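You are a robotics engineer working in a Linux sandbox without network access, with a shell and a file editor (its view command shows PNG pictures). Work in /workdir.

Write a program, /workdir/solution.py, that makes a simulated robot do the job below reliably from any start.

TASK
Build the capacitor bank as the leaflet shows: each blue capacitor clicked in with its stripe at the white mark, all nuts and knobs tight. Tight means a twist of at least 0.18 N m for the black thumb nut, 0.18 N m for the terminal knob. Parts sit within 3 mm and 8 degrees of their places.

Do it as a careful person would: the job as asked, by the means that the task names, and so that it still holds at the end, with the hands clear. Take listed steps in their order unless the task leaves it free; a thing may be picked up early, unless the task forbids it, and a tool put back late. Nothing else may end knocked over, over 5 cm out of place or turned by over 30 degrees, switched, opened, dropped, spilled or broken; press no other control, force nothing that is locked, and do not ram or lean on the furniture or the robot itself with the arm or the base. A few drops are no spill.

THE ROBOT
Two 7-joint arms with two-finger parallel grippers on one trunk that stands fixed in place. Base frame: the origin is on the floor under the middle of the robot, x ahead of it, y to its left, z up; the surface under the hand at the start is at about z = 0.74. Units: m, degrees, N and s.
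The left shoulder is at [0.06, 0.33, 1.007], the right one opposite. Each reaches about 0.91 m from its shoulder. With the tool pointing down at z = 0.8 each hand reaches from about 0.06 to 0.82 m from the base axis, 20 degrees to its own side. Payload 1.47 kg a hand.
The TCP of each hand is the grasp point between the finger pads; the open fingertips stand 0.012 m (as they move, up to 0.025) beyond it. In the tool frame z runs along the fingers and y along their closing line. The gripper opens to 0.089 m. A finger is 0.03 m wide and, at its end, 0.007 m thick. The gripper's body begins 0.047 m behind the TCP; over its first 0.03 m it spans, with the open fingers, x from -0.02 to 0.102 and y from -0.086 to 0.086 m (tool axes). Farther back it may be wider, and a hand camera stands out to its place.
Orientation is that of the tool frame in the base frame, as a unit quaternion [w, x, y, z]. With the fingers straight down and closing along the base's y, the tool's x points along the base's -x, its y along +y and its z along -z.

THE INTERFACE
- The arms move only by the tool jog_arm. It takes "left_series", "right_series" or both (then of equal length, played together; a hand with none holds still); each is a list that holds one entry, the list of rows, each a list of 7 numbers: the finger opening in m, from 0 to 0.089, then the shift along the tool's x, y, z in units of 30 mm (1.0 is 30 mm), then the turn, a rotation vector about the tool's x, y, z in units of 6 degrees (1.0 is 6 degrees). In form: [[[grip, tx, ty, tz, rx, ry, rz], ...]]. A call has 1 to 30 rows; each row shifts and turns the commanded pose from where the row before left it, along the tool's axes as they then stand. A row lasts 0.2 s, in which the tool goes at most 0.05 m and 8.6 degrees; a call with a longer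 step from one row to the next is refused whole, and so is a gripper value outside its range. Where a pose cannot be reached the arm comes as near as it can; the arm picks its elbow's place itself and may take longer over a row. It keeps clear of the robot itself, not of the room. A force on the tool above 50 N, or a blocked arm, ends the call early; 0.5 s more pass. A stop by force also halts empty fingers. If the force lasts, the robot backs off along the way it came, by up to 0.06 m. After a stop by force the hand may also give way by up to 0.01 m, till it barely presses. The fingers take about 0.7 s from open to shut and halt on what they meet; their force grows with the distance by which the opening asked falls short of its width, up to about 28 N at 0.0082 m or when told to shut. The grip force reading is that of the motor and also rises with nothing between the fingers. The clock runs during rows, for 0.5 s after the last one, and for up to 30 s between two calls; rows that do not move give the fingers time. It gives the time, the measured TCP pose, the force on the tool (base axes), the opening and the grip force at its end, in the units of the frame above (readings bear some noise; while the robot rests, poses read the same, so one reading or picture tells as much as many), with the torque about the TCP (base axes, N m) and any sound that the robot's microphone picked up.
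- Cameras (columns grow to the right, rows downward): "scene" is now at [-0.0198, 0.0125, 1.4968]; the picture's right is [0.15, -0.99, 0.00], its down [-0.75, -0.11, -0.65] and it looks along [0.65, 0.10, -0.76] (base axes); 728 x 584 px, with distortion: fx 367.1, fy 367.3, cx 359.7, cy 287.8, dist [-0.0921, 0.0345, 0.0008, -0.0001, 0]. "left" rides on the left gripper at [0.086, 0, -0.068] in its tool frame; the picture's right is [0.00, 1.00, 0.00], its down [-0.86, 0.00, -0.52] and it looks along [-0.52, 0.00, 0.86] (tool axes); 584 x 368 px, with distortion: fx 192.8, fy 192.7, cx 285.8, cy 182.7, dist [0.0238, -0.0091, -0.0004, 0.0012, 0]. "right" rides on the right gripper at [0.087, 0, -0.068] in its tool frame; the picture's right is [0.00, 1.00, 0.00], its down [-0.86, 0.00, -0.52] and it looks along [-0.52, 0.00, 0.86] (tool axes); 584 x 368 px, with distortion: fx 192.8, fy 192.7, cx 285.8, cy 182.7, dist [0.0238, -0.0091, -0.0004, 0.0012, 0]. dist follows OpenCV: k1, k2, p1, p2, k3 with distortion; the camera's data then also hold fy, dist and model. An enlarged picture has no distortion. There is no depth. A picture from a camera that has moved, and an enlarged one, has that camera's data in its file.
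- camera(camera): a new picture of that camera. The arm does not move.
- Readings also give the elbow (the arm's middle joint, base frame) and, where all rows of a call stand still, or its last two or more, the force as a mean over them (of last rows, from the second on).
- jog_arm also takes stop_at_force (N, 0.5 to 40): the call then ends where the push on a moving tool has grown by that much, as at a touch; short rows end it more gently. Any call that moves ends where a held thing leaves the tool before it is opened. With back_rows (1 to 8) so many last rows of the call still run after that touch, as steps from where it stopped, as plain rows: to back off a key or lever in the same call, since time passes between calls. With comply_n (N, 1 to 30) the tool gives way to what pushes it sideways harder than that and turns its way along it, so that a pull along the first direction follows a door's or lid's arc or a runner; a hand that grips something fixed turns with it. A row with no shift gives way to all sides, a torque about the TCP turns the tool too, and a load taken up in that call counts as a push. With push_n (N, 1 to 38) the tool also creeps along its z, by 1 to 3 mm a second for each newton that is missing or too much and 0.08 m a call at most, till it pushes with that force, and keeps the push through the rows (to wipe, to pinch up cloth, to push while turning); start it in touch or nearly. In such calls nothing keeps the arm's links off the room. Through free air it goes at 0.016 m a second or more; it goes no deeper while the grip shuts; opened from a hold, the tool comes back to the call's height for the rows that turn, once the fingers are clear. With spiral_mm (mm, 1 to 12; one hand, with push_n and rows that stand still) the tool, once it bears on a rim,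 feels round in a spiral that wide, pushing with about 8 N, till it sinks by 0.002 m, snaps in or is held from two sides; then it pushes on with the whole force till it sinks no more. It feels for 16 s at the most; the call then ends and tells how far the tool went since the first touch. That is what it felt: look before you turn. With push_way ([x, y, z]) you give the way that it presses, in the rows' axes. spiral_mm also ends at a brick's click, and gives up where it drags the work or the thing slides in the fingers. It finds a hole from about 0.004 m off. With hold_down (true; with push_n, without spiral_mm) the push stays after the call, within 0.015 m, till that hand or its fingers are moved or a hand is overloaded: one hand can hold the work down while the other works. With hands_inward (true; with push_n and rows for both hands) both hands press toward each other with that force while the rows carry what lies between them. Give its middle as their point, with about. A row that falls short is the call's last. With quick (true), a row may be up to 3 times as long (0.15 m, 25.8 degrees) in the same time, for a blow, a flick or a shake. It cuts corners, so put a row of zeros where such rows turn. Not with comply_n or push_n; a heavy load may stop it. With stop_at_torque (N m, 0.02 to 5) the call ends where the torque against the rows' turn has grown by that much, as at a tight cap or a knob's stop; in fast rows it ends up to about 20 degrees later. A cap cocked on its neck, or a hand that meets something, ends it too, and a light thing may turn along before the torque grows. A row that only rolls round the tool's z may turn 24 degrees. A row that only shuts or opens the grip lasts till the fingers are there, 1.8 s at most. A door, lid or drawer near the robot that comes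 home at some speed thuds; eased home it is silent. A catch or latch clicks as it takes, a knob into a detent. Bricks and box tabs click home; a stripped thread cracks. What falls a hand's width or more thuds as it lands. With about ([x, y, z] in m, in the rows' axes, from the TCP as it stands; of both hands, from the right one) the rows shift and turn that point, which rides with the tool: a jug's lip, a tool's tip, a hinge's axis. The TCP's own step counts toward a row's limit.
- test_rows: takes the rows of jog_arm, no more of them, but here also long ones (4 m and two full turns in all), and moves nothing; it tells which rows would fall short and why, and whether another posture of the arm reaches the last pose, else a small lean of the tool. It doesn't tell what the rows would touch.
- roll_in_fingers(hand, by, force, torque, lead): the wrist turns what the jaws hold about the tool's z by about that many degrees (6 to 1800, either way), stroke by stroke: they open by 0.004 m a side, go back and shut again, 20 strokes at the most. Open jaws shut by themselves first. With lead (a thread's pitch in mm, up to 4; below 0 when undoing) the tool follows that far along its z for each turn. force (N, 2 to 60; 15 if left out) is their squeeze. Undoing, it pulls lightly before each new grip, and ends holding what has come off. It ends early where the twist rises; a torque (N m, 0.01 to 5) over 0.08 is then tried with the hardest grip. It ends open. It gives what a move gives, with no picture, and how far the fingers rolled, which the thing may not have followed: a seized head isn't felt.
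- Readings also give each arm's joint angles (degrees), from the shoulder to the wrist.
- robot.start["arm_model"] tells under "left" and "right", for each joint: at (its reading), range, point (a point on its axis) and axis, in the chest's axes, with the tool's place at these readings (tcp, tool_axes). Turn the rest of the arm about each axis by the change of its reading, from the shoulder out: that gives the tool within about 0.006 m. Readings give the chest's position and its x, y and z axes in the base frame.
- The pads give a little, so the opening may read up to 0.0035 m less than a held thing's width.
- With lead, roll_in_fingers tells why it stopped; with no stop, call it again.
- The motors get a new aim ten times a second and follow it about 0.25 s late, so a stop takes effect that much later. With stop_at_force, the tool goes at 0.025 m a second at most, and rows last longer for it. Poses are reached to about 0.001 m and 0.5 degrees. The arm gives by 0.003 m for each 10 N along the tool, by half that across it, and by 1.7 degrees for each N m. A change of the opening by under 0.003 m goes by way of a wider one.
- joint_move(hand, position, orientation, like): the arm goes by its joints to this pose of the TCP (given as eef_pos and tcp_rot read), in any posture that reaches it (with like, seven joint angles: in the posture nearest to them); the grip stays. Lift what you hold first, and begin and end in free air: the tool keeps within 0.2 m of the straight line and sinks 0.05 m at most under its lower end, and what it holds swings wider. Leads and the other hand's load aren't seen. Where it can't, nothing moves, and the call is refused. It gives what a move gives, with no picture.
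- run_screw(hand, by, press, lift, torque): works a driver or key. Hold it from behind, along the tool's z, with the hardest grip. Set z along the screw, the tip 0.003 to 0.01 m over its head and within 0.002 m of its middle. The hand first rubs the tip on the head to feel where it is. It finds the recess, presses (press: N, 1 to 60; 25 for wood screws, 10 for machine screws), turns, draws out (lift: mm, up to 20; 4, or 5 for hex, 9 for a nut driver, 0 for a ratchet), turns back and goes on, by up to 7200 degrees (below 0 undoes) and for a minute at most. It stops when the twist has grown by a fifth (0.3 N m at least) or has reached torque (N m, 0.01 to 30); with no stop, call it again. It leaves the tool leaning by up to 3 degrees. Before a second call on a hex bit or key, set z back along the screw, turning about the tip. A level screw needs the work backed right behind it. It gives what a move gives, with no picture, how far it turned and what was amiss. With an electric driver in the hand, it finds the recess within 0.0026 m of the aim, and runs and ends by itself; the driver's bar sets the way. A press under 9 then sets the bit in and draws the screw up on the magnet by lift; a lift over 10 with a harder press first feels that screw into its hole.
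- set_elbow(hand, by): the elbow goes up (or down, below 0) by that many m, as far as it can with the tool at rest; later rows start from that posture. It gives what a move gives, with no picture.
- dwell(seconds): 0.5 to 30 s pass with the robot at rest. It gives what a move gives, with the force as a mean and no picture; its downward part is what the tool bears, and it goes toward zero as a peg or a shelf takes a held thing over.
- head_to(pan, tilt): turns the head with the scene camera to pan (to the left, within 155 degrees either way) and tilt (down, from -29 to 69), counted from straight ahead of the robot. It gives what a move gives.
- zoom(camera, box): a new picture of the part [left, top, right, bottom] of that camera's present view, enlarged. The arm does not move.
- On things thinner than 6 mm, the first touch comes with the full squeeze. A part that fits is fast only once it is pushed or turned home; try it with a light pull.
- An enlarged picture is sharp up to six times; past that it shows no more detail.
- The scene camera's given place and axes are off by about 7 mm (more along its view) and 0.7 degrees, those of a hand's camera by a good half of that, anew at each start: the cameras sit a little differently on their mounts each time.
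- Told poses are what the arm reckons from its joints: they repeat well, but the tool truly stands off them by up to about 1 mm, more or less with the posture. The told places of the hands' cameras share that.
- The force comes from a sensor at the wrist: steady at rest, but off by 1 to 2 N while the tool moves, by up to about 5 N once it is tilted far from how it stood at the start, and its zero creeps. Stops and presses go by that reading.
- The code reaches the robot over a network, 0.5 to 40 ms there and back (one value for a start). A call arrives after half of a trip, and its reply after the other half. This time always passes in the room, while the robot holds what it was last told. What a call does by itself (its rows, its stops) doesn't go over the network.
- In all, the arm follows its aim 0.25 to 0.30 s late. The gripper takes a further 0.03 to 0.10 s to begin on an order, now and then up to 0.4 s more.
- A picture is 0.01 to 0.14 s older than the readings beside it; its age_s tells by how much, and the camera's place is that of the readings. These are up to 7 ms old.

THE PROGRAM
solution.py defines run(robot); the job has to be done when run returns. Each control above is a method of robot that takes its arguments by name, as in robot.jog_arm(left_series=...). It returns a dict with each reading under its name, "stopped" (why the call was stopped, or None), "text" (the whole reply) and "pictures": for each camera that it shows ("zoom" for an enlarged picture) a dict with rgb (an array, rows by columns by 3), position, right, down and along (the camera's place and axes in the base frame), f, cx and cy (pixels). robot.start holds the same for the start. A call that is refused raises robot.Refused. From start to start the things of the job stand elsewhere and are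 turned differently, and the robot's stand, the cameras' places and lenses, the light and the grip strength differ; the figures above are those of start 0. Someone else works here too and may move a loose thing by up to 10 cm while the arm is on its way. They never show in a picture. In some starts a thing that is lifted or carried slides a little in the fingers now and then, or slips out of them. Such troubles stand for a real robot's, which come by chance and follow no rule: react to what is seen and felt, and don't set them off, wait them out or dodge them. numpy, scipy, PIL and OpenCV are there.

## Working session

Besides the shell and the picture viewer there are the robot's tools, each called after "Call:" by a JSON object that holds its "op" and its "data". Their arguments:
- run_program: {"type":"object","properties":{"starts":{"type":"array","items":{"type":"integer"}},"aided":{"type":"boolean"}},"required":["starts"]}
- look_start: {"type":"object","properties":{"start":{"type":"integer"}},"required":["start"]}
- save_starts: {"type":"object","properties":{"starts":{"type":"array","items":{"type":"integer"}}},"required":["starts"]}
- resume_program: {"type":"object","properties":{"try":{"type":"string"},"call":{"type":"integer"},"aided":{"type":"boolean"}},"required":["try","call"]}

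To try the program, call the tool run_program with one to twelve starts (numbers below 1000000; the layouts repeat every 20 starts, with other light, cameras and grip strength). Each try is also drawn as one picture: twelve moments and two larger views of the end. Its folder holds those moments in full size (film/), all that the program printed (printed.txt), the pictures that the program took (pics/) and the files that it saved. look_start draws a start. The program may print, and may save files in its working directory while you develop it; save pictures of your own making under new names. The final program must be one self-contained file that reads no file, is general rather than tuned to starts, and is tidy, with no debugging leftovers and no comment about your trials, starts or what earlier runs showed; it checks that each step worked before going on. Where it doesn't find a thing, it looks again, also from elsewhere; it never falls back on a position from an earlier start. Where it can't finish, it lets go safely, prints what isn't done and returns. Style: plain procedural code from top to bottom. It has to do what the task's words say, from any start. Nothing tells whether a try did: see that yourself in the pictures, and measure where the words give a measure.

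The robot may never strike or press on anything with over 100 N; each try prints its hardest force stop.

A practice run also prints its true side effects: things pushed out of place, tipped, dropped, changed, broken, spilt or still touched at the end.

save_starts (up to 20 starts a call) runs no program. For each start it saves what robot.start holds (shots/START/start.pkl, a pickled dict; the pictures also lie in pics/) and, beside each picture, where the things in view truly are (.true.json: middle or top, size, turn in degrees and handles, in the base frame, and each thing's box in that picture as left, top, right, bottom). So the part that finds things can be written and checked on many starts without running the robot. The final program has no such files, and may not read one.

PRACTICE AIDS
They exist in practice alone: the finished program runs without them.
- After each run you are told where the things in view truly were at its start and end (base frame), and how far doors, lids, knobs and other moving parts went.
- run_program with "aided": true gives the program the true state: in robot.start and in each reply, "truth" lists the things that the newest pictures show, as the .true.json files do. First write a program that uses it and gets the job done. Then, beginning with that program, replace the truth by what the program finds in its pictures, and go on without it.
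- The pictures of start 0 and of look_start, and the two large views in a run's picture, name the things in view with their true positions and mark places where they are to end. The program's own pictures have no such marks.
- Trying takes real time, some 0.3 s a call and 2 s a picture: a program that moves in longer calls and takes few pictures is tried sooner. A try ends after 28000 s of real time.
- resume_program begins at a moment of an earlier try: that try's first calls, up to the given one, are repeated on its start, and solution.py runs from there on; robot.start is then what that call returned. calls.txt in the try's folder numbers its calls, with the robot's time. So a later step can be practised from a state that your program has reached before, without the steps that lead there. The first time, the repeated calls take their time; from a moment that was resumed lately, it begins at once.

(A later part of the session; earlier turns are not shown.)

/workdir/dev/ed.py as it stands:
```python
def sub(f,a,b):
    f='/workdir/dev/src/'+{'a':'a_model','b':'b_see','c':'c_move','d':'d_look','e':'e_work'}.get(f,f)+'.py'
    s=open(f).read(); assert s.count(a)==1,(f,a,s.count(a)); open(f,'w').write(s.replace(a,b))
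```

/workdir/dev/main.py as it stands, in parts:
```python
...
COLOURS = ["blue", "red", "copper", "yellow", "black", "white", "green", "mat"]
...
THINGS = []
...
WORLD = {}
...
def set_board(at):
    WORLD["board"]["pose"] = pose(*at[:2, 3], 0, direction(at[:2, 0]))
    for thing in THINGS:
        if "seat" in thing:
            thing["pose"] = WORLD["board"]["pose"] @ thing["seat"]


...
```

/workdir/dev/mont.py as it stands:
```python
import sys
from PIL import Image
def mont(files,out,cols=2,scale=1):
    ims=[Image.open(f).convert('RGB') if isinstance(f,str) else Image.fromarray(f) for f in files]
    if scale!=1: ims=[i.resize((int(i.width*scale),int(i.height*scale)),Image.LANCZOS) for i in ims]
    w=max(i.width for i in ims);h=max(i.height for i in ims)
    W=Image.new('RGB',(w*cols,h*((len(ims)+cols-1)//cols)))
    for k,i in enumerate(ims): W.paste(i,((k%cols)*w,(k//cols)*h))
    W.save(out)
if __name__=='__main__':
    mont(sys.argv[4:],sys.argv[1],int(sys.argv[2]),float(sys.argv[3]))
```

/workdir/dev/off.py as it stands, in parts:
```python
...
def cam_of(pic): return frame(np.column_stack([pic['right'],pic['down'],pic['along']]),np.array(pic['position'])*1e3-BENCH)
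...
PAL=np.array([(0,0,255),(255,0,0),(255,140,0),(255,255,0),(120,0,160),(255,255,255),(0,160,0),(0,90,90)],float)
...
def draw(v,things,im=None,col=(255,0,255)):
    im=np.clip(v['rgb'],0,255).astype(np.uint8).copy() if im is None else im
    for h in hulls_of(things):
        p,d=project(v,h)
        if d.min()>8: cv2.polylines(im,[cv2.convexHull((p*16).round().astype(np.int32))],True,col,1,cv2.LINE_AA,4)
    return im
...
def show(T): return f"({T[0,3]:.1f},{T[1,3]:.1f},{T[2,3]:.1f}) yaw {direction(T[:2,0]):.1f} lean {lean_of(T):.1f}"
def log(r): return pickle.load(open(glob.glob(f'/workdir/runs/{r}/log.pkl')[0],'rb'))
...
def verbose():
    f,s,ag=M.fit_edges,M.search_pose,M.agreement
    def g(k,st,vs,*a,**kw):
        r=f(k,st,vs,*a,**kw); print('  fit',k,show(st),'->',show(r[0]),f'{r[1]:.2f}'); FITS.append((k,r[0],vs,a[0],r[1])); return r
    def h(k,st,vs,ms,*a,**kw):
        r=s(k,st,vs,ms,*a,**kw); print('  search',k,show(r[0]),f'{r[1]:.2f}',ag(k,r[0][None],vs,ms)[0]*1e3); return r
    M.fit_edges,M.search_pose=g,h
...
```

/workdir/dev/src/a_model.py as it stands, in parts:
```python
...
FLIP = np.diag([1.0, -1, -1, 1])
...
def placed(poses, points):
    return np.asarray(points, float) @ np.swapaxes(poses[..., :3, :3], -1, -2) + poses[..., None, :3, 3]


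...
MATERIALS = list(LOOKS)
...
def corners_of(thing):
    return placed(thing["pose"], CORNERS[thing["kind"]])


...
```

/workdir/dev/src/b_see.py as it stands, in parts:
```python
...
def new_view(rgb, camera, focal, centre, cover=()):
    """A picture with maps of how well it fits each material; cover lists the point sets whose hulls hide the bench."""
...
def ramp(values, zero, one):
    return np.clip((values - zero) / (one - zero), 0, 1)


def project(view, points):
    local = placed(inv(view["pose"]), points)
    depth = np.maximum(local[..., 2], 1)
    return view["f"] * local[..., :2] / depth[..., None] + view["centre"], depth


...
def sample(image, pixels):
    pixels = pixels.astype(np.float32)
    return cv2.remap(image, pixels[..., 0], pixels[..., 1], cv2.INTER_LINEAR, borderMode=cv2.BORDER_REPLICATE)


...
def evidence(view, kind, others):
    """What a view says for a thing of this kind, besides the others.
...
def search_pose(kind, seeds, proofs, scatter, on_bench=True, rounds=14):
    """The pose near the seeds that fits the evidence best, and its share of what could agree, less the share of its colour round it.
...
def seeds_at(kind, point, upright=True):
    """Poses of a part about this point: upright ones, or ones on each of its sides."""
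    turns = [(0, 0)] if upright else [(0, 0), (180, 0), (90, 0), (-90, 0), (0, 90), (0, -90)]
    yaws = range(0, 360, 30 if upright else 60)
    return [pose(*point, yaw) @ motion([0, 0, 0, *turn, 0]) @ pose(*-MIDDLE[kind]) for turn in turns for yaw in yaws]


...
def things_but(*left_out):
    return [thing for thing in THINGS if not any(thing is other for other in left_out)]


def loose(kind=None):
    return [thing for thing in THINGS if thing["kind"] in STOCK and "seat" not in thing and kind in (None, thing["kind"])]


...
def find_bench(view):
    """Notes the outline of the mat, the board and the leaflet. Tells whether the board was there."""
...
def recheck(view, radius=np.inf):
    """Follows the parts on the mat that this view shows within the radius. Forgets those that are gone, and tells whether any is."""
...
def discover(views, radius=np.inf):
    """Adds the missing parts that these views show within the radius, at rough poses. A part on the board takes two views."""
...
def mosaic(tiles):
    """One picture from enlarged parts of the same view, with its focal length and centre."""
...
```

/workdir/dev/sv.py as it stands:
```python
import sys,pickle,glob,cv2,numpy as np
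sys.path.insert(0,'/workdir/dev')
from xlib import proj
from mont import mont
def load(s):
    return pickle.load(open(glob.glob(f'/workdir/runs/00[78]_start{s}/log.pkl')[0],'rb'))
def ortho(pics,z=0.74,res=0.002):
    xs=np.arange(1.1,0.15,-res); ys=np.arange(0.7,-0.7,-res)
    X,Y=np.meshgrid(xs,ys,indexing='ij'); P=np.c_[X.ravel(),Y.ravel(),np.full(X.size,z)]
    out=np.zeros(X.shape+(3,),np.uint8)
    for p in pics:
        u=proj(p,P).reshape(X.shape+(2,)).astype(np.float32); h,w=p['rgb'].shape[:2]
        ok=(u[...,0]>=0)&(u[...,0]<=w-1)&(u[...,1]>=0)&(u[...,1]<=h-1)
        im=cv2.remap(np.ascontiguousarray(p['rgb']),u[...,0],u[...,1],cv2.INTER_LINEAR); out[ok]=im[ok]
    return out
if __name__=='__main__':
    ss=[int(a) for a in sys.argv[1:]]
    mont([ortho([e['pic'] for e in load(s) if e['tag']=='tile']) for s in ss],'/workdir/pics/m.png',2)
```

```bash
cd /workdir/dev; cat off.py; echo ------; cat t2.py; echo -----; cat harness.py; echo -----; cat mk.sh l.sh ed.py v.py t6.py t4.py t3.py; ls runs; ls /workdir /workdir/shots | head -60
```

```text
import sys,pickle,glob,cv2,numpy as np,time,types
sys.path.insert(0,'/workdir/dev')
from mont import mont
np.set_printoptions(precision=2,suppress=True,linewidth=200)
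src=''.join(open(f).read() for f in sorted(glob.glob('/workdir/dev/src/*.py')))
open('/workdir/dev/main.py','w').write(src)
import main as M
from main import *
def cam_of(pic): return frame(np.column_stack([pic['right'],pic['down'],pic['along']]),np.array(pic['position'])*1e3-BENCH)
def view_of(pic,cover=()): return new_view(pic['rgb'],cam_of(pic),pic['f'],(pic['cx'],pic['cy']),cover)
PAL=np.array([(0,0,255),(255,0,0),(255,140,0),(255,255,0),(120,0,160),(255,255,255),(0,160,0),(0,90,90)],float)
def classes(v):
    return np.clip(np.einsum('khw,kc->hwc',np.array([v['colours'][c] for c in COLOURS]),PAL),0,255).astype(np.uint8)
def draw(v,things,im=None,col=(255,0,255)):
    im=np.clip(v['rgb'],0,255).astype(np.uint8).copy() if im is None else im
    for h in hulls_of(things):
        p,d=project(v,h)
        if d.min()>8: cv2.polylines(im,[cv2.convexHull((p*16).round().astype(np.int32))],True,col,1,cv2.LINE_AA,4)
    return im
def draw_edges(v,kind,at,im=None,heights=None):
    im=np.clip(v['rgb'],0,255).astype(np.uint8).copy() if im is None else im
    E=EDGES[kind]; P=placed(at,E[:,:3]); O=E[:,3:6]@at[:3,:3].T
    ok=(((v['pose'][:3,3]-P)*O).sum(1)*E[:,9]>=0)&in_sight(v,P,height_map([]) if heights is None else heights)
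    for u in project(v,P[ok])[0]: cv2.circle(im,(int(u[0]*16),int(u[1]*16)),20,(255,0,255),-1,cv2.LINE_AA,4)
    if ok.any():
        p,t,a=find_edges(v,E[ok],at,0.5); u,d=project(v,placed(at,p))
        for q,m,z in zip(u,((t-u)*a).sum(1),d):
            if abs(m)<2*max(.15*v['f']/z,.45): cv2.circle(im,(int(q[0]*16),int(q[1]*16)),20,(0,255,0),-1,cv2.LINE_AA,4)
    return im
def show(T): return f"({T[0,3]:.1f},{T[1,3]:.1f},{T[2,3]:.1f}) yaw {direction(T[:2,0]):.1f} lean {lean_of(T):.1f}"
def log(r): return pickle.load(open(glob.glob(f'/workdir/runs/{r}/log.pkl')[0],'rb'))
def views(r): return pickle.load(open(glob.glob(f'/workdir/runs/{r}*/views.pkl')[0],'rb'))
def restore(e):
    THINGS[:]=pickle.loads(pickle.dumps(e['things'])); LENS.update(e['lens'])
    for h in ARMS: ARMS[h]=pickle.loads(pickle.dumps(e['arms'][h]))
    if THINGS: WORLD['board']=THINGS[0]; WORLD['outline']=e['outline']; WORLD['goal']=THINGS[0]['pose']
    return new_view(cv2.imdecode(e['jpg'],1),*e['args'])
FITS=[]
def verbose():
    f,s,ag=M.fit_edges,M.search_pose,M.agreement
    def g(k,st,vs,*a,**kw):
        r=f(k,st,vs,*a,**kw); print('  fit',k,show(st),'->',show(r[0]),f'{r[1]:.2f}'); FITS.append((k,r[0],vs,a[0],r[1])); return r
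    def h(k,st,vs,ms,*a,**kw):
        r=s(k,st,vs,ms,*a,**kw); print('  search',k,show(r[0]),f'{r[1]:.2f}',ag(k,r[0][None],vs,ms)[0]*1e3); return r
    M.fit_edges,M.search_pose=g,h
def replay(V,i):
    """restores picture i (1-based); look() then returns the following pictures in turn"""
    v=restore(V[i-1]); st={'i':i-1}
    def look(*a):
        e=V[st['i']]; st['e']=e; st['i']+=1; return new_view(cv2.imdecode(e['jpg'],1),*e['args'])
    st['e']=V[i-1]; M.look=look; M.told=lambda h:st['e']['told'][h]; M.go_and_face=lambda *a,**k:None
    return v
def central(v,kind=None): return min([t for t in THINGS if t['kind'] in STOCK and kind in (None,t['kind'])],key=lambda t:norm(project(v,[middle_of(t)])[0][0]-(292,184)))
def fitpics(): return [draw_edges(v,k,at,None,h) for k,at,vs,h,s in FITS for v in vs]
------
from off import *
from sv import load
NAME={'link board':['board'],'hold-down strap':['strap'],'sleeved bus bar':['red bar','blue bar'],'snubber capacitor':['snubber'],'link capacitor':['capacitor'],'black thumb nut':['nut'],'terminal knob':['red knob','blue knob']}
ims=[]
for s in map(int,sys.argv[1:]):
    L=load(s); tiles=[e['pic'] for e in L if e['tag']=='tile']; t0=time.time()
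    rgb,f,c=mosaic(tiles); v=new_view(rgb,cam_of(tiles[0]),f,c); THINGS.clear()
    ok=find_bench(v); discover(v); recheck(v); recheck(v); discover(v)
    sh={}
    for x in loose(): sh.setdefault(x['kind'],[]).append(round(search_pose(x['kind'],[x['pose']],[v],[evidence(v,x['kind'],things_but(x))],(1,1,0,0,0,1),rounds=3)[1],2))
    print({k:float(min(a)) for k,a in sh.items()})
    T=L[-1]['truth']; b=[t for t in T if t['name']=='link board'][0]; off=np.array(b['centre'][:2])*1e3-WORLD['board']['pose'][:2,3]
    out=[]
    for t in [t for t in T if t['name'] in NAME]:
        c=[(norm(middle_of(x)[:2]+off-np.array(t['centre'][:2])*1e3),x) for x in THINGS if x['kind'] in NAME[t['name']]]
        d,x=min(c,key=lambda e:e[0],default=(999,None)); dy=wrap(direction(x['pose'][:2,0])-t['yaw']) if x else 0
        k=x['kind'] if x else t['name']
        if k in('strap','snubber'): dy=(dy+90)%180-90
        if k=='nut' or 'knob' in k: dy=0
        if d>17 or abs(dy)>(25 if k=='capacitor' else 6) or lean_of(x['pose'])>5: out.append(f"{k} {d:.0f}mm {dy:.0f}deg lean {lean_of(x['pose']):.0f}")
    print(s,ok,f"{time.time()-t0:.1f}s off {off}",{k:missing(k) for k in STOCK if missing(k)},out)
    im=draw(v,THINGS); cv2.polylines(im,[project(v,np.c_[WORLD['outline'],np.zeros(len(WORLD['outline']))])[0].astype(np.int32)],True,(255,255,0))
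    ims.append(im[100:800,100:1350])
mont([i[:330,200:1050] for i in ims],'../pics/a.png',4,0.5)
-----


# ================= development harness =================
import pickle, sys, traceback, copy, time as _time
_PICS=[]; _F=None; _G=globals(); _STAT={'drops':0}
def _t(): return WORLD['readings'].get('time_s')
def _p(T): return f"({T[0,3]:.1f},{T[1,3]:.1f},{T[2,3]:.1f}|{direction(T[:2,0]):.1f},{lean_of(T):.1f})"
def _log(s):
    _F.write(f"{_t():7.1f} #{len(_PICS):3d} {s}\n"); _F.flush()
def _fmt(a):
    if isinstance(a,np.ndarray): return _p(a) if a.shape==(4,4) else str(np.round(a,2).tolist()) if a.size<8 else '..'
    if isinstance(a,dict): return a['kind']+_p(a['pose']) if 'kind' in a and 'pose' in a else 'view' if 'rgb' in a else '{}'
    if isinstance(a,(tuple,list)): return '['+','.join(map(_fmt,a[:5]))+']'
    if isinstance(a,float): return f"{a:.2f}"
    return str(a)
_NAME={'board':'link board','strap':'hold-down strap','red bar':'sleeved bus bar','blue bar':'sleeved bus bar','snubber':'snubber capacitor','capacitor':'link capacitor','nut':'black thumb nut','red knob':'terminal knob','blue knob':'terminal knob'}
def _truth(kind,at):
    m=placed(at,[MIDDLE[kind]])[0]; c=[t for t in WORLD['readings'].get('truth',[]) if t['name']==_NAME[kind]]
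    if not c: return ''
    t=min(c,key=lambda t:norm(np.array(t['centre'])*1e3-BENCH-m)); d=m-(np.array(t['centre'])*1e3-BENCH)
    return f" TRUTH d={np.round(d,1).tolist()} dyaw={wrap(direction(at[:2,0])-t['yaw']):.1f} tilt={t['tilt']}"
def _trace(name,after=None,before=False):
    f=_G[name]
    def g(*a,**k):
        if before: _log(f"> {name} {' '.join(map(_fmt,a))}")
        c=_time.process_time(); r=f(*a,**k)
        _log(f"{name} {'' if before else ' '.join(map(_fmt,a))} -> {_fmt(r)} {after(r,*a) if after else ''} [{_time.process_time()-c:.1f}]")
        return r
    _G[name]=g
_new_view=new_view
def new_view(rgb,camera,focal,centre,cover=()):
    _PICS.append(dict(jpg=cv2.imencode('.jpg',np.ascontiguousarray(rgb),[1,96,cv2.IMWRITE_JPEG_SAMPLING_FACTOR,cv2.IMWRITE_JPEG_SAMPLING_FACTOR_444])[1],args=(camera,focal,centre,cover),things=copy.deepcopy(THINGS),arms=copy.deepcopy(ARMS),told={h:told(h) for h in ARMS},outline=WORLD.get('outline'),lens=copy.deepcopy(LENS),tag=sys._getframe(2).f_code.co_name,t=_t(),truth=WORLD['readings'].get('truth')))
    return _new_view(rgb,camera,focal,centre,cover)
_call=call
def call(control,**a):
    _DRIFT=abs(elbow_drift(a['hand'])).max() if 'hand' in a else 0
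    try: r=_call(control,**a)
    except WORLD['robot'].Refused as e:
        _log(f"   REFUSED {control} {str(e)[:200]}"); raise
    h=a.get('hand') or ('left' if 'left_series' in a else 'right')
    heard=[l for l in r['text'].splitlines() if l.startswith('heard')]
    opt={k:v for k,v in a.items() if k in('stop_at_force','push_n','spiral_mm','by')}
    if control in('jog_arm','roll_in_fingers') and (opt or r['stopped'] or heard):
        ex={k:v for k,v in r.items() if not k.startswith(('left','right','chest','head','time','text','pict','truth','stopped'))}
        _log(f"   {control} {opt} at {_p(told(h))} F={r[h+'_force']} w={opening(h):.1f} {(r['stopped'] or '').replace('the force on the tool changed by as much as was asked','touch')[:90].split('; the comm')[0]} {ex}")
    elif control=='joint_move' and _DRIFT>15: _log(f"   joint_move {h} drift {_DRIFT:.0f} -> {abs(elbow_drift(h)).max():.0f} {r[h+'_joint angles']}")
    elif heard: _log(f"   {control} {heard}")
    for l in r['text'].splitlines():
        if 'out of reach' in l: _log('   '+l[:200]+str(r[h+'_joint angles']))
    if control=='test_rows' and any('fall short' in k for k in r): _log('   test_rows '+r['text'][:300].replace('\n',' '))
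    return r
_fit=fit_edges
def fit_edges(kind,*a,**k):
    r=_fit(kind,*a,**k); _STAT['fit']=f"share {r[1]:.2f} doubt {np.round(r[2],2).tolist()}"
    _STAT['best']=max(_STAT.get('best',0),r[1]); return r
def _best(): return f"best {_STAT.pop('best',0):.2f}"
_setback=Setback.__init__
def _sb(self,m):
    Exception.__init__(self,m); _log('SETBACK '+m)
    k=len(open_steps()); _STAT['sb',k]=_STAT.get(('sb',k),0)+1
    if _STAT['sb',k]>_LIMIT: raise KeyboardInterrupt
_LIMIT=3
Setback.__init__=_sb
_trace('calibrate',lambda r:str({h:np.round(step_of(LENS[h]['fix']),2).tolist() for h in ARMS})+_p(WORLD['board']['pose'])+_truth('board',WORLD['board']['pose']))
_trace('get_bearings',lambda r:str(np.round(step_of(LENS['scene']['fix']),2).tolist())+''.join('\n      '+_fmt(t)+(_truth(t['kind'],t['pose']) if t['kind']!='leaflet' else '') for t in THINGS))
_trace('sight_board',lambda r,*a:_p(WORLD['board']['pose'])+_STAT['fit']+_best()[:0])
_trace('inspect',lambda r,h,t,*a:_truth(t['kind'],t['pose'])+' '+_STAT['fit']+_best()[:0])
_trace('measure_anyhow')
_trace('measure_held',lambda r,h:str(np.round(step_of(inv(ARMS[h]['held']['grasp'])@np.diag([1,-1,-1,1.])),1).tolist())+_best()+_truth(ARMS[h]['held']['kind'],told(h)@ARMS[h]['held']['grasp']))
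_trace('measure_seated',lambda r,*a:_best())
_trace('board_goal'); _trace('slide_board',before=True); _trace('survey',lambda r:str({k:missing(k) for k in STOCK if missing(k)}))
_trace('search_bench',lambda r,*a:str({k:missing(k) for k in STOCK if missing(k)}),True)
_trace('take',lambda r,h,*a:f"w={opening(h):.1f}"); _trace('set_down',before=True); _trace('shift',before=True); _trace('put_in',lambda r,h,*a:f"under {underside(h):.1f}"); _trace('work_on',before=True); _trace('arm_agrees')
_home=home_in
def home_in(h,g):
    r=_home(h,g); _log(f"   home_in off {np.round(r[:2,3],2).tolist()} miss {np.round((g-told(h))[:3,3],2).tolist()}"); return r
_disc=discover
def discover(*a):
    n=len(THINGS); _disc(*a); _log('discover '+' '.join(_fmt(t) for t in THINGS[n:n+4]))
_rech=recheck
def recheck(*a):
    b=list(THINGS); r=_rech(*a)
    if r: _log('recheck lost '+' '.join(_fmt(t) for t in b if not any(t is o for o in THINGS)))
    return r
_work=work_on
def work_on(*a):
    k=len(open_steps()); _STAT['w',k]=_STAT.get(('w',k),0)+1
    if _STAT['w',k]>_LIMIT+3: raise KeyboardInterrupt
    return _work(*a)
_run=run
def run(robot):
    global _F
    _F=open('log.txt','w'); WORLD['readings']=dict(robot.start)
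    try: _run(robot)
    except KeyboardInterrupt: print('given up')
    except BaseException: traceback.print_exc(file=sys.stdout)
    finally:
        _log('END'); print('sim',_t(),'pics',len(_PICS)); pickle.dump(_PICS,open('views.pkl','wb'))
-----
#!/bin/bash
cd /workdir/dev; cat src/*.py > main.py; cat main.py "$@" > ../solution.py; python3 -m py_compile ../solution.py && python3 -m pyflakes main.py 2>/dev/null; true
#!/bin/bash
# l.sh run [from-time]
f=$(ls /workdir/runs/$1*/log.txt); awk -v t=${2:-0} -v u=${3:-99999} '$1+0>=t && $1+0<=u' $f | grep -v "^      [a-z]" | grep -v "work_on  ->\|set_down  ->" | sed 's/ doubt \[[^]]*\]//; s/ \[0\.[0-9]\]$//; s/stopped in row [0-9]* ([a-z]* hand): //; s/ {}$//; s/jog_arm {.stop_at_force.: \([0-9.]*\)}/jog F\1/; s/\.0\([,|)]\)/\1/g' | cut -c1-200
def sub(f,a,b):
    f='/workdir/dev/src/'+{'a':'a_model','b':'b_see','c':'c_move','d':'d_look','e':'e_work'}.get(f,f)+'.py'
    s=open(f).read(); assert s.count(a)==1,(f,a,s.count(a)); open(f,'w').write(s.replace(a,b))
from off import *
# v.py run i,j,k-l [cols] [scale] [raw]: pictures (numbered as "#" after taking) with the things known at the next picture
V=views(sys.argv[1]); ii=[]
for p in sys.argv[2].split(','): a=list(map(int,p.split('-'))); ii+=range(a[0],a[-1]+1)
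ims=[]
for i in ii:
    v=restore(V[i-1]); n=V[min(i,len(V)-1)]; th=list(n['things'])
    th+=[{'kind':a['held']['kind'],'pose':V[i-1]['told'][h]@a['held']['grasp']} for h,a in n['arms'].items() if a['held'] and V[i-1]['arms'][h]['held']]
    im=draw(v,[] if 'raw' in sys.argv else [t for t in th if t['kind']!='board' or 'board' in sys.argv])
    if im.shape[1]>600: im=cv2.resize(im,(584,int(584*im.shape[0]/im.shape[1])),interpolation=cv2.INTER_AREA) if len(ii)>2 else im
    cv2.putText(im,f"{i} {V[i-1]['tag']} {V[i-1]['t']}",(4,16),0,0.55,(255,255,0),1); ims.append(im)
mont(ims,'/workdir/pics/a.png',int(sys.argv[3]) if len(sys.argv)>3 else 3,float(sys.argv[4]) if len(sys.argv)>4 else 1)
from off import *
# t6.py run i,j,..: redo the measurement of these pictures, show the best fit
V=views(sys.argv[1]); verbose(); ims=[]
import io,contextlib
for i in map(int,sys.argv[2].split(',')):
    e=V[i-1]; v=replay(V,i); FITS.clear()
    with contextlib.redirect_stdout(io.StringIO() if 'v' not in sys.argv else sys.stdout):
        if e['tag']=='measure_held': h=[h for h in ARMS if ARMS[h]['held']][0]; r=measure_held(h)
        elif e['tag']=='measure_seated': r=measure_seated('left',central(v))
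        elif e['tag']=='inspect' and V[i-2]['tag']=='inspect': r=measure_upright('left',central(v),v)
        else: r=sight_board(v)
    if not FITS: print(i,'no fit'); ims.append(draw(v,[central(v)],classes(v))); continue
    k,at,vs,h,s=max(FITS,key=lambda f:f[4]); print(i,e['tag'],k,r,f'{s:.2f}',len(FITS)); ims.append(draw_edges(vs[0],k,at,None,h))
mont(ims,'/workdir/pics/a.png',3,1)
from off import *
V=views(sys.argv[1]); ims=[]
for i,e in enumerate(V):
    if e['tag']!='measure_held': continue
    if len(ims)>=12: break
    v=restore(e); h=[h for h in ARMS if ARMS[h]['held']][0]
    M.look=lambda *a:v; M.told=lambda h:e['told'][h]
    f=M.fit_edges; sh=[]
    def g(*a): r=f(*a); sh.append(r[1]); return r
    M.fit_edges=g; b=ARMS[h]['held']['grasp']; r=measure_held(h); M.fit_edges=f
    k=ARMS[h]['held']['kind']
    print(i+1,k,r,len(sh),max(sh),step_of(ARMS[h]['held']['grasp']@inv(b)))
    at=e['told'][h]@ARMS[h]['held']['grasp']
    ims.append(draw_edges(v,k,at))
mont(ims,'/workdir/pics/a.png',3,1)
# offline planner check on the surveyed layouts
from off import *
from sv import load
for s in map(int,sys.argv[1:]):
    L=load(s); tiles=[e['pic'] for e in L if e['tag']=='tile']
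    rgb,f,c=mosaic(tiles); v=new_view(rgb,cam_of(tiles[0]),f,c); THINGS.clear()
    find_bench(v); discover(v); recheck(v)
    WORLD['readings']={h+'_joint angles':[0]*7 for h in ARMS}
    t0=time.time(); now=WORLD['board']['pose']; g0=board_goal(2); g=now if np.allclose(g0,now) else board_goal(10); WORLD['goal']=g
    out=f"{s} board {show(now)} shift {(g-now)[:2,3]} clear {[t['kind'] for t in in_the_way(now,g)]} {time.time()-t0:.1f}s |"
    for t in in_the_way(now,g): t['pose']=pose(*(400,0))@t['pose']@pose(z=0); t['far']=1
    set_board(g)
    for kind,seat in STEPS:
        t=next_part(kind,seat); t0=time.time(); p=direct_plan(t,seat)
        out+=f" {kind[:3]}:{p[0][0] if p else '*' if 'far' in t else 'X'}"
        t.update(seat=seat,pose=g@seat)
    print(out)
/workdir:
__pycache__
dev
pics
runs
shots
solution.py
start0

/workdir/shots:
0
1
10
11
12
13
14
15
16
17
18
19
2
3
4
5
6
7
8
9ls: cannot access 'runs': No such file or directory
```

```bash
cd /workdir/dev; cat > /tmp/e.py <<'EOF'
from ed import sub
sub('d','''        maps = evidence(view, "board", [thing for thing in things_but(board) if "seat" not in thing])
        before = board["pose"]
        set_board(search_pose("board", [before] * 6, [view], [maps], (25, 25, 0, 0, 0, 8))[0])
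''','''        proofs, before = [evidence(view, "board", loose())], board["pose"]
        set_board(search_pose("board", [before] * 6, proofs, (25, 25, 0, 0, 0, 8))[0])
''')
sub('d','''[board["pose"]] * 4, [view], [evidence(view, "board", [])]''','''[board["pose"]] * 4, [evidence(view, "board", [])]''')
sub('d','''    discover(view)
    recheck(view)
''','''    discover([view])
    recheck(view)
''')
sub('d','''    maps = evidence(view, "board", loose())
    at, share = search_pose("board", [board["pose"]] * 12, [view], [maps], (45, 45, 0, 0, 0, 10), rounds=18)
''','''    at, share = search_pose("board", [board["pose"]] * 12, [evidence(view, "board", loose())], (45, 45, 0, 0, 0, 10), rounds=18)
''')
sub('d','''    recheck(view)
    discover(view)
''','''    recheck(view)
    discover([view])
''')
sub('d','''        recheck(view, 280)
        discover(view, 280)

''','''        recheck(view, 280)
        discover([view], 280)

''')
sub('d','''    maps = [evidence(view, kind, others)]
    at, share = search_pose(kind, [thing["pose"]] * 3, [view], maps, (3,''','''    proofs = [evidence(view, kind, others)]
    at, share = search_pose(kind, [thing["pose"]] * 3, proofs, (3,''')
sub('d','''@ FLIP], [view], maps, (2''','''@ FLIP], proofs, (2''')
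sub('d','''        maps = [evidence(view, kind, others) for view in views]''','''        proofs = [evidence(view, kind, others) for view in views]''')
sub('d','''seeds_at(kind, point, False), views, maps,''','''seeds_at(kind, point, False), proofs,''')
sub('d','''rivals, views, maps,''','''rivals, proofs,''')
sub('d','''[at], views, maps,''','''[at], proofs,''')
sub('d','''        discover(view, 280)
    if any''','''        discover([view], 280)
    if any''')
EOF
python3 /tmp/e.py
python3 - <<'EOF'
import re
s=open('/workdir/dev/off.py').read()
s=s.replace('''PAL=np.array([(0,0,255),(255,0,0),(255,140,0),(255,255,0),(120,0,160),(255,255,255),(0,160,0),(0,90,90)],float)
def classes(v):
    return np.clip(np.einsum('khw,kc->hwc',np.array([v['colours'][c] for c in COLOURS]),PAL),0,255).astype(np.uint8)
''','''PAL=np.array([(0,0,255),(255,0,0),(255,140,0),(255,255,0),(200,170,60),(120,0,160),(255,255,255),(0,160,0),(0,90,90),(0,0,0)],float)
def classes(v):
    f=v['fits'][:-1].copy(); f[4]*=0.9
    return np.clip(PAL[f.argmax(0)]*f.max(0)[...,None],0,255).astype(np.uint8)
def gainpic(p,m): 
    g=p['gain'][MATERIALS.index(m)]; return np.clip(np.dstack([-g,g,0*g])*255,0,255).astype(np.uint8)
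''')
s=s.replace('''    def h(k,st,vs,ms,*a,**kw):
        r=s(k,st,vs,ms,*a,**kw); print('  search',k,show(r[0]),f'{r[1]:.2f}',ag(k,r[0][None],vs,ms)[0]*1e3); return r''','''    def h(k,st,ps,*a,**kw):
        r=s(k,st,ps,*a,**kw); print('  search',k,show(r[0]),f'{r[1]:.2f}',ag(k,r[0][None],ps)[0]*1e3); return r''')
open('/workdir/dev/off.py','w').write(s)
s=open('/workdir/dev/t2.py').read()
s=s.replace('discover(v); recheck(v); recheck(v); discover(v)','discover([v]); recheck(v); recheck(v); discover([v])').replace("[x['pose']],[v],[evidence","[x['pose']],[evidence")
open('/workdir/dev/t2.py','w').write(s)
s=open('/workdir/dev/t3.py').read()
s=s.replace('discover(v)','discover([v])')
open('/workdir/dev/t3.py','w').write(s)
EOF
time python3 t2.py $(seq 0 19)
```

```text
{'strap': 0.93, 'snubber': 0.81, 'capacitor': 0.82, 'red knob': 0.77, 'red bar': 0.75, 'blue bar': 0.76, 'blue knob': 0.74, 'nut': 0.63}
0 True 6.0s off [ 7.4567 16.1814] {} []
{'strap': 0.97, 'snubber': 0.82, 'capacitor': 0.73, 'red bar': 0.86, 'red knob': 0.79, 'blue knob': 0.8, 'blue bar': 0.75, 'nut': 0.65}
1 True 6.1s off [21.9583  0.3917] {} []
{'strap': 0.93, 'snubber': 0.81, 'capacitor': 0.68, 'red bar': 0.76, 'blue bar': 0.81, 'blue knob': 0.76, 'red knob': 0.75, 'nut': 0.64}
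2 True 6.3s off [ 16.206  -10.2897] {} ['nut 8mm 0deg lean 87']
{'strap': 0.94, 'snubber': 0.79, 'capacitor': 0.78, 'red bar': 0.81, 'red knob': 0.78, 'nut': 0.73, 'blue bar': 0.74, 'blue knob': 0.74}
3 True 5.9s off [-19.1886 -11.3396] {} []
{'strap': 0.96, 'snubber': 0.84, 'capacitor': 0.73, 'red bar': 0.77, 'blue bar': 0.76, 'red knob': 0.81, 'blue knob': 0.73, 'nut': 0.68}
4 True 6.2s off [ 2.3244 -4.4388] {} []
{'strap': 0.95, 'snubber': 0.89, 'capacitor': 0.67, 'red bar': 0.84, 'blue bar': 0.81, 'red knob': 0.78, 'blue knob': 0.72, 'nut': 0.63}
5 True 6.2s off [ 13.1189 -10.1809] {} ['nut 13mm 0deg lean 105']
{'strap': 0.94, 'snubber': 0.81, 'capacitor': 0.76, 'red bar': 0.82, 'blue bar': 0.78, 'red knob': 0.79, 'blue knob': 0.76, 'nut': 0.61}
6 True 5.5s off [ 9.7874 14.0872] {} []
{'strap': 0.98, 'snubber': 0.95, 'capacitor': 0.75, 'red bar': 0.9, 'blue bar': 0.87, 'red knob': 0.85, 'nut': 0.78, 'blue knob': 0.75}
7 True 5.7s off [ 0.2386 -1.0786] {} []
{'strap': 0.97, 'snubber': 0.82, 'capacitor': 0.8, 'red bar': 0.86, 'blue bar': 0.77, 'red knob': 0.85, 'blue knob': 0.7, 'nut': 0.68}
8 True 5.7s off [ 5.3472 -9.268 ] {} []
{'strap': 0.89, 'snubber': 0.89, 'capacitor': 0.78, 'red bar': 0.84, 'red knob': 0.76, 'nut': 0.69, 'blue bar': 0.63, 'blue knob': 0.7}
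9 True 6.7s off [ 9.8997 -3.6776] {} []
{'strap': 0.97, 'snubber': 0.79, 'capacitor': 0.69, 'blue bar': 0.77, 'red knob': 0.79, 'blue knob': 0.77, 'nut': 0.65, 'red bar': 0.72}
10 True 6.2s off [12.7664 -2.3876] {} []
{'strap': 0.96, 'capacitor': 0.78, 'red bar': 0.88, 'blue bar': 0.78, 'red knob': 0.81, 'snubber': 0.75, 'blue knob': 0.73, 'nut': 0.62}
11 True 5.9s off [4.3806 4.7838] {} []
{'strap': 0.95, 'snubber': 0.94, 'capacitor': 0.79, 'red bar': 0.83, 'blue bar': 0.8, 'red knob': 0.79, 'blue knob': 0.77, 'nut': 0.68}
12 True 6.2s off [0.3361 7.861 ] {} ['nut 0mm 0deg lean 23']
{'strap': 0.97, 'capacitor': 0.74, 'red bar': 0.86, 'blue bar': 0.84, 'red knob': 0.83, 'blue knob': 0.76, 'nut': 0.68, 'snubber': 0.75}
13 True 6.4s off [11.3389  6.1129] {} []
{'strap': 0.98, 'snubber': 0.87, 'capacitor': 0.83, 'red bar': 0.88, 'red knob': 0.8, 'blue knob': 0.81, 'nut': 0.79, 'blue bar': 0.48}
14 True 5.3s off [13.4173  3.0558] {} ['blue bar 37mm 174deg lean 41']
{'snubber': 0.87, 'capacitor': 0.74, 'red bar': 0.85, 'red knob': 0.79, 'blue bar': 0.68, 'nut': 0.64, 'strap': 0.67, 'blue knob': 0.69}
15 True 6.6s off [1.4193 4.1514] {} ['strap 454mm 34deg lean 45', 'nut 3mm 0deg lean 104', 'blue knob 2mm 0deg lean 34']
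{'strap': 0.9, 'snubber': 0.82, 'capacitor': 0.75, 'red bar': 0.86, 'blue bar': 0.84, 'red knob': 0.8, 'blue knob': 0.75, 'nut': 0.62}
16 True 5.8s off [0.5013 5.6085] {} []
{'strap': 0.94, 'snubber': 0.86, 'capacitor': 0.74, 'red bar': 0.8, 'blue bar': 0.8, 'red knob': 0.76, 'blue knob': 0.74, 'nut': 0.67}
17 True 6.3s off [13.5709 -2.4237] {} ['nut 6mm 0deg lean 35', 'nut 6mm 0deg lean 19']
{'strap': 0.96, 'snubber': 0.91, 'capacitor': 0.69, 'red bar': 0.78, 'blue bar': 0.77, 'red knob': 0.81, 'blue knob': 0.71, 'nut': 0.67}
18 True 6.4s off [-13.054   -5.7643] {} ['nut 1mm 0deg lean 15', 'nut 4mm 0deg lean 107']
{'strap': 0.96, 'snubber': 0.85, 'capacitor': 0.75, 'red bar': 0.89, 'red knob': 0.83, 'nut': 0.75, 'blue bar': 0.72, 'blue knob': 0.69}
19 True 6.6s off [ 3.7098 -2.4852] {} []Traceback (most recent call last):
  File "/tmp/e.py", line 1, in <module>
    from ed import sub
ModuleNotFoundError: No module named 'ed'

real	2m3.974s
user	1m47.385s
sys	0m26.343s
```

```bash
cd /workdir/dev; PYTHONPATH=. python3 /tmp/e.py; cat > t8.py <<'EOF'
from off import *
from sv import load
s=int(sys.argv[1]); L=load(s); tiles=[e['pic'] for e in L if e['tag']=='tile']
rgb,f,c=mosaic(tiles); v=new_view(rgb,cam_of(tiles[0]),f,c); THINGS.clear()
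find_bench(v); verbose(); discover([v])
im=draw(v,THINGS); cl=classes(v)
P=np.vstack([project(v,corners_of(t))[0] for t in THINGS if t['kind']!='leaflet']); (x0,y0),(x1,y1)=np.maximum(P.min(0)-40,0).astype(int),(P.max(0)+40).astype(int)
mont([im[y0:y1,x0:x1],cl[y0:y1,x0:x1]],'../pics/a.png',1,1.3)
EOF
python3 t8.py 15 | cut -c1-120
```

```text
  search strap (410.0,-35.9,0.0) yaw -101.7 lean 0.0 0.33 [3.8776]
  search strap (307.5,-566.4,0.0) yaw -130.5 lean 0.0 -0.07 [-0.2554]
  search strap (537.7,-66.7,0.0) yaw -81.0 lean 0.0 -0.02 [-0.1023]
  search strap (522.7,-174.0,0.0) yaw 41.2 lean 0.0 -0.39 [-3.4244]
  search strap (509.3,404.5,0.0) yaw -140.8 lean 0.0 -0.76 [-6.3683]
  search snubber (540.7,-141.0,0.0) yaw -69.8 lean 0.0 0.87 [2.5224]
  search capacitor (625.1,360.4,0.0) yaw 144.1 lean 0.0 0.81 [1.6082]
  search capacitor (590.4,275.6,0.0) yaw -158.6 lean 0.0 0.86 [1.6655]
  search capacitor (690.8,509.6,0.0) yaw -33.7 lean 0.0 0.72 [1.2292]
  search capacitor (672.7,266.5,0.0) yaw -100.4 lean 0.0 0.78 [1.2231]
  search capacitor (524.7,306.8,0.0) yaw -38.5 lean 0.0 0.76 [1.4251]
  search capacitor (461.7,230.9,0.0) yaw -92.2 lean 0.0 0.78 [1.5207]
  search capacitor (692.1,510.6,0.0) yaw -36.8 lean 0.0 0.74 [1.2464]
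  search capacitor (671.7,266.3,0.0) yaw -100.4 lean 0.0 0.78 [1.2248]
  search capacitor (524.8,306.8,0.0) yaw -42.4 lean 0.0 0.76 [1.4247]
  search capacitor (490.6,-231.1,0.0) yaw -27.3 lean 0.0 0.03 [0.0658]
  search capacitor (692.2,510.7,0.0) yaw -37.1 lean 0.0 0.74 [1.2475]
  search capacitor (524.8,306.8,0.0) yaw -42.4 lean 0.0 0.76 [1.4106]
  search capacitor (491.5,-233.7,0.0) yaw -32.2 lean 0.0 0.03 [0.0726]
  search capacitor (603.7,-233.1,0.0) yaw -21.9 lean 0.0 -0.37 [-0.6966]
  search capacitor (692.0,510.4,0.0) yaw -36.4 lean 0.0 0.74 [1.2443]
  search capacitor (491.2,-233.6,0.0) yaw -32.1 lean 0.0 0.03 [0.0669]
  search capacitor (608.5,-234.3,0.0) yaw 160.3 lean 0.0 -0.37 [-0.692]
  search red bar (689.1,-312.0,0.0) yaw 157.6 lean 0.0 0.05 [0.0851]
  search red bar (456.2,384.2,0.0) yaw -104.3 lean 0.0 0.85 [2.0894]
  search blue bar (448.0,-229.0,0.0) yaw -7.7 lean 0.0 0.68 [1.5534]
  search blue bar (638.6,-292.5,0.0) yaw 112.1 lean 0.0 -0.03 [-0.0598]
  search blue bar (732.7,548.1,0.0) yaw -143.6 lean 0.0 0.19 [0.41]
  search red knob (628.9,-287.1,0.0) yaw -153.7 lean 0.0 0.79 [0.6021]
  search red knob (456.4,-226.0,0.0) yaw 115.3 lean 0.0 0.25 [0.2586]
  search red knob (513.1,-238.0,0.0) yaw -144.2 lean 0.0 -0.07 [-0.0649]
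  search red knob (352.1,-507.3,0.0) yaw 134.0 lean 0.0 0.25 [0.4231]
  search blue knob (610.2,-234.0,0.0) yaw -153.5 lean 0.0 0.54 [0.4115]
  search blue knob (500.5,-233.6,0.0) yaw 126.6 lean 0.0 0.61 [0.5887]
  search blue knob (717.6,535.5,0.0) yaw -102.4 lean 0.0 0.25 [0.3336]
  search nut (731.7,-131.4,0.0) yaw 131.3 lean 0.0 0.63 [0.3031]
  search nut (755.7,-225.2,0.0) yaw 37.8 lean 0.0 0.58 [0.2763]
  search nut (523.6,98.2,0.0) yaw -138.4 lean 0.0 -0.00 [0.]
  search nut (725.4,539.5,0.0) yaw 121.6 lean 0.0 0.19 [0.1045]
  search nut (516.5,-240.0,0.0) yaw -81.4 lean 0.0 0.05 [0.0344]
  search strap (410.2,-35.9,0.0) yaw -101.3 lean 0.0 0.33 [3.8673]
  search strap (307.5,-567.5,0.0) yaw 49.5 lean 0.0 -0.06 [-0.2491]
  search strap (420.5,-149.8,0.0) yaw 113.1 lean 0.0 -0.35 [-3.2968]
  search capacitor (691.5,510.7,0.0) yaw -32.2 lean 0.0 0.72 [1.2341]
  search capacitor (488.4,-233.4,0.0) yaw -33.6 lean 0.0 0.03 [0.0685]
  search capacitor (608.1,-234.9,0.0) yaw -21.7 lean 0.0 -0.37 [-0.6928]
  search blue bar (447.9,-229.0,0.0) yaw -7.5 lean 0.0 0.68 [1.5506]
  search blue bar (668.9,-254.7,0.0) yaw 161.1 lean 0.0 -0.08 [-0.1315]
  search blue knob (610.1,-234.0,0.0) yaw -153.1 lean 0.0 0.53 [0.4075]
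  search nut (732.4,-131.3,0.0) yaw 101.8 lean 0.0 0.61 [0.2944]
  search nut (755.3,-224.7,0.0) yaw -162.7 lean 0.0 0.58 [0.272]
  search nut (527.6,103.6,0.0) yaw -65.0 lean 0.0 -0.00 [0.]
  search nut (1158.2,-563.8,0.0) yaw 127.0 lean 0.0 0.51 [0.2706]
  search nut (527.1,-241.5,0.0) yaw -81.1 lean 0.0 -0.67 [-0.1492]
  search nut (755.3,-224.6,0.0) yaw 4.2 lean 0.0 0.58 [0.2757]
  search nut (519.2,95.9,0.0) yaw 32.4 lean 0.0 -0.01 [0.]
  search nut (1158.2,-563.8,0.0) yaw 149.7 lean 0.0 0.51 [0.2707]
  search nut (527.1,-241.5,0.0) yaw 98.4 lean 0.0 -0.66 [-0.1491]
  search nut (311.1,193.8,0.0) yaw 45.2 lean 0.0 0.32 [0.6391]
  search strap (389.0,-37.8,38.7) yaw 84.4 lean 145.6 0.47 [4.3959]
  search strap (319.8,-479.1,71.3) yaw 114.1 lean 45.1 0.72 [3.112]
  search blue knob (620.3,-238.1,5.2) yaw 87.3 lean 48.5 0.71 [0.4331]
  search nut (750.6,-225.4,2.3) yaw -112.4 lean 20.0 0.69 [0.3022]
  search nut (519.8,109.6,20.2) yaw -49.8 lean 151.9 -0.00 [0.]
  search nut (1160.3,-571.5,8.7) yaw 81.6 lean 59.8 0.56 [0.3105]
  search nut (515.8,-241.3,8.0) yaw -7.5 lean 56.1 0.00 [0.0007]
  search nut (314.3,189.9,6.0) yaw -132.4 lean 47.5 0.35 [0.6537]
```

View /workdir/pics/a.png

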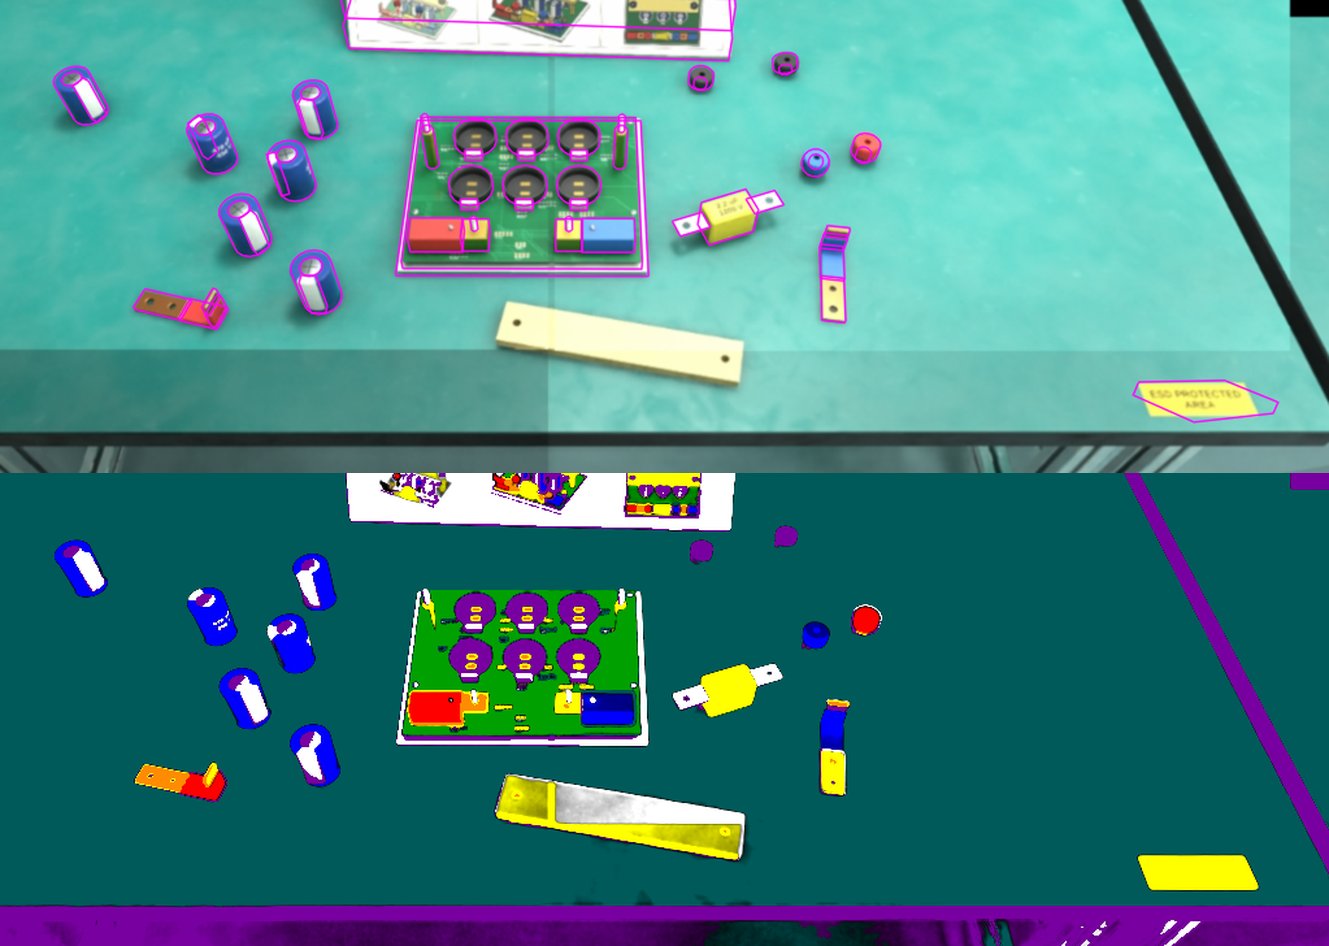

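```bash
cd /workdir/dev; cp bak/v1/* /tmp/ 2>/dev/null; cat > t9.py <<'EOF'
from off import *
from sv import load
import os
for s in range(20):
    L=load(s); tiles=[e['pic'] for e in L if e['tag']=='tile']
    rgb,f,c=mosaic(tiles); v=new_view(rgb,cam_of(tiles[0]),f,c); THINGS.clear()
    find_bench(v)
    T=L[-1]['truth']; b=[t for t in T if t['name']=='link board'][0]; off=np.array(b['centre'][:2])*1e3-WORLD['board']['pose'][:2,3]
    def col(P):
        c=np.median(sample(v['rgb'],project(v,np.array(P,float))[0][None])[0],0); r,g,bl=c+8
        return f"{g:3.0f} {np.log(r/g):5.2f} {np.log(bl/g):5.2f}"
    B=WORLD['board']['pose']; st=[t for t in T if t['name']=='hold-down strap'][0]; c=np.array(st['centre'][:2])*1e3-off
    print(s,'mat',col([(x,y,0) for x in range(400,800,40) for y in range(-500,500,40)]),'| white',col(placed(B,[(x,-93,3) for x in range(-100,100,10)])),'| pcb',col(placed(B,[(x,y,14) for x in range(-20,20,5) for y in range(-80,-40,5)])),'| blue',col(placed(B,[(x,-67,34) for x in range(65,95,5)])),'| strap',col([(*c,10)]))
EOF
python3 t9.py
```

```text
0 mat 161 -0.67 -0.03 | white 107 -0.48 -0.03 | pcb 139 -0.95 -0.38 | blue 154 -0.44  0.42 | strap 237  0.03 -0.34
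1 mat 166 -0.69 -0.05 | white 163 -0.21 -0.02 | pcb 157 -0.66 -0.32 | blue 169 -0.36  0.37 | strap 260  0.01 -0.31
2 mat 145 -0.75 -0.03 | white 102 -0.42 -0.01 | pcb 122 -0.88 -0.35 | blue 133 -0.46  0.43 | strap 213  0.01 -0.35
3 mat 164 -0.66 -0.04 | white 202 -0.08 -0.01 | pcb 163 -0.87 -0.39 | blue 177 -0.38  0.39 | strap 262  0.00 -0.32
4 mat 171 -0.68 -0.04 | white 193 -0.14 -0.01 | pcb 147 -0.87 -0.38 | blue 162 -0.42  0.41 | strap 256  0.02 -0.37
5 mat 153 -0.60 -0.06 | white 115 -0.42 -0.06 | pcb 141 -0.90 -0.40 | blue 155 -0.42  0.40 | strap 231  0.06 -0.39
6 mat 148 -0.67 -0.06 | white 131 -0.31 -0.03 | pcb 131 -0.98 -0.43 | blue 139 -0.45  0.43 | strap 227  0.05 -0.37
7 mat 166 -0.60 -0.08 | white 205 -0.07 -0.05 | pcb 144 -0.88 -0.43 | blue 168 -0.38  0.36 | strap 239  0.06 -0.40
8 mat 161 -0.64 -0.10 | white 171 -0.14 -0.06 | pcb 145 -0.84 -0.44 | blue 160 -0.39  0.36 | strap 254  0.03 -0.39
9 mat 171 -0.65 -0.06 | white 144 -0.29 -0.04 | pcb 173 -0.69 -0.35 | blue 187 -0.35  0.34 | strap 263  0.00 -0.27
10 mat 152 -0.68 -0.05 | white 107 -0.39 -0.04 | pcb 130 -0.82 -0.37 | blue 153 -0.39  0.38 | strap 187  0.05 -0.38
11 mat 187 -0.66 -0.08 | white 209 -0.09 -0.02 | pcb 173 -0.75 -0.35 | blue 193 -0.37  0.31 | strap 251  0.04 -0.38
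12 mat 140 -0.54 -0.05 | white 168 -0.13 -0.02 | pcb 141 -0.87 -0.39 | blue 157 -0.39  0.39 | strap 220  0.06 -0.37
13 mat 169 -0.66 -0.08 | white 167 -0.16 -0.04 | pcb 149 -0.95 -0.44 | blue 159 -0.41  0.38 | strap 247  0.04 -0.37
14 mat 161 -0.67 -0.06 | white 120  0.18 -0.36 | pcb 123 -0.97 -0.42 | blue 133 -0.53  0.45 | strap 192  0.06 -0.39
15 mat 204 -0.64 -0.07 | white 207 -0.13 -0.03 | pcb 179 -0.85 -0.40 | blue 208 -0.39  0.23 | strap 263  0.00 -0.15
16 mat 175 -0.69 -0.04 | white 171 -0.13 -0.44 | pcb 165 -0.93 -0.39 | blue 174 -0.47  0.41 | strap 263  0.00 -0.27
17 mat 156 -0.68 -0.04 | white 123 -0.33 -0.02 | pcb 141 -0.86 -0.35 | blue 157 -0.42  0.41 | strap 234  0.02 -0.36
18 mat 171 -0.61 -0.07 | white 197 -0.11 -0.03 | pcb 144 -0.98 -0.44 | blue 175 -0.43  0.36 | strap 258  0.01 -0.34
19 mat 149 -0.58 -0.12 | white 158 -0.18 -0.08 | pcb 153 -0.81 -0.45 | blue 169 -0.35  0.32 | strap 249  0.05 -0.30
```

```bash
cd /workdir/dev; cat > /tmp/e.py <<'EOF'
from ed import sub
sub('b','''    red, green, blue = cv2.split(smooth + 8)
''','''    clipped = ramp(smooth, 245, 255) * ramp(smooth.min(2, keepdims=True), 245, 225)
    red, green, blue = cv2.split(smooth + 8 + 40 * clipped)
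''')
sub('b','((True, 0.75), (True, 0.6), (False, 0.4))','((True, 0.7), (True, 0.5), (False, 0.4))')
EOF
PYTHONPATH=. python3 /tmp/e.py; python3 t8.py 14 | cut -c1-120 | grep "blue bar"
```

```text
  search blue bar (256.1,-108.5,0.0) yaw -9.6 lean 0.0 0.35 [1.0857]
  search blue bar (425.2,-64.3,0.0) yaw 173.9 lean 0.0 -0.15 [-0.3814]
  search blue bar (256.0,-108.1,0.0) yaw -10.1 lean 0.0 0.35 [1.0806]
  search blue bar (245.4,-102.7,44.2) yaw -11.0 lean 170.4 0.40 [1.3289]
```

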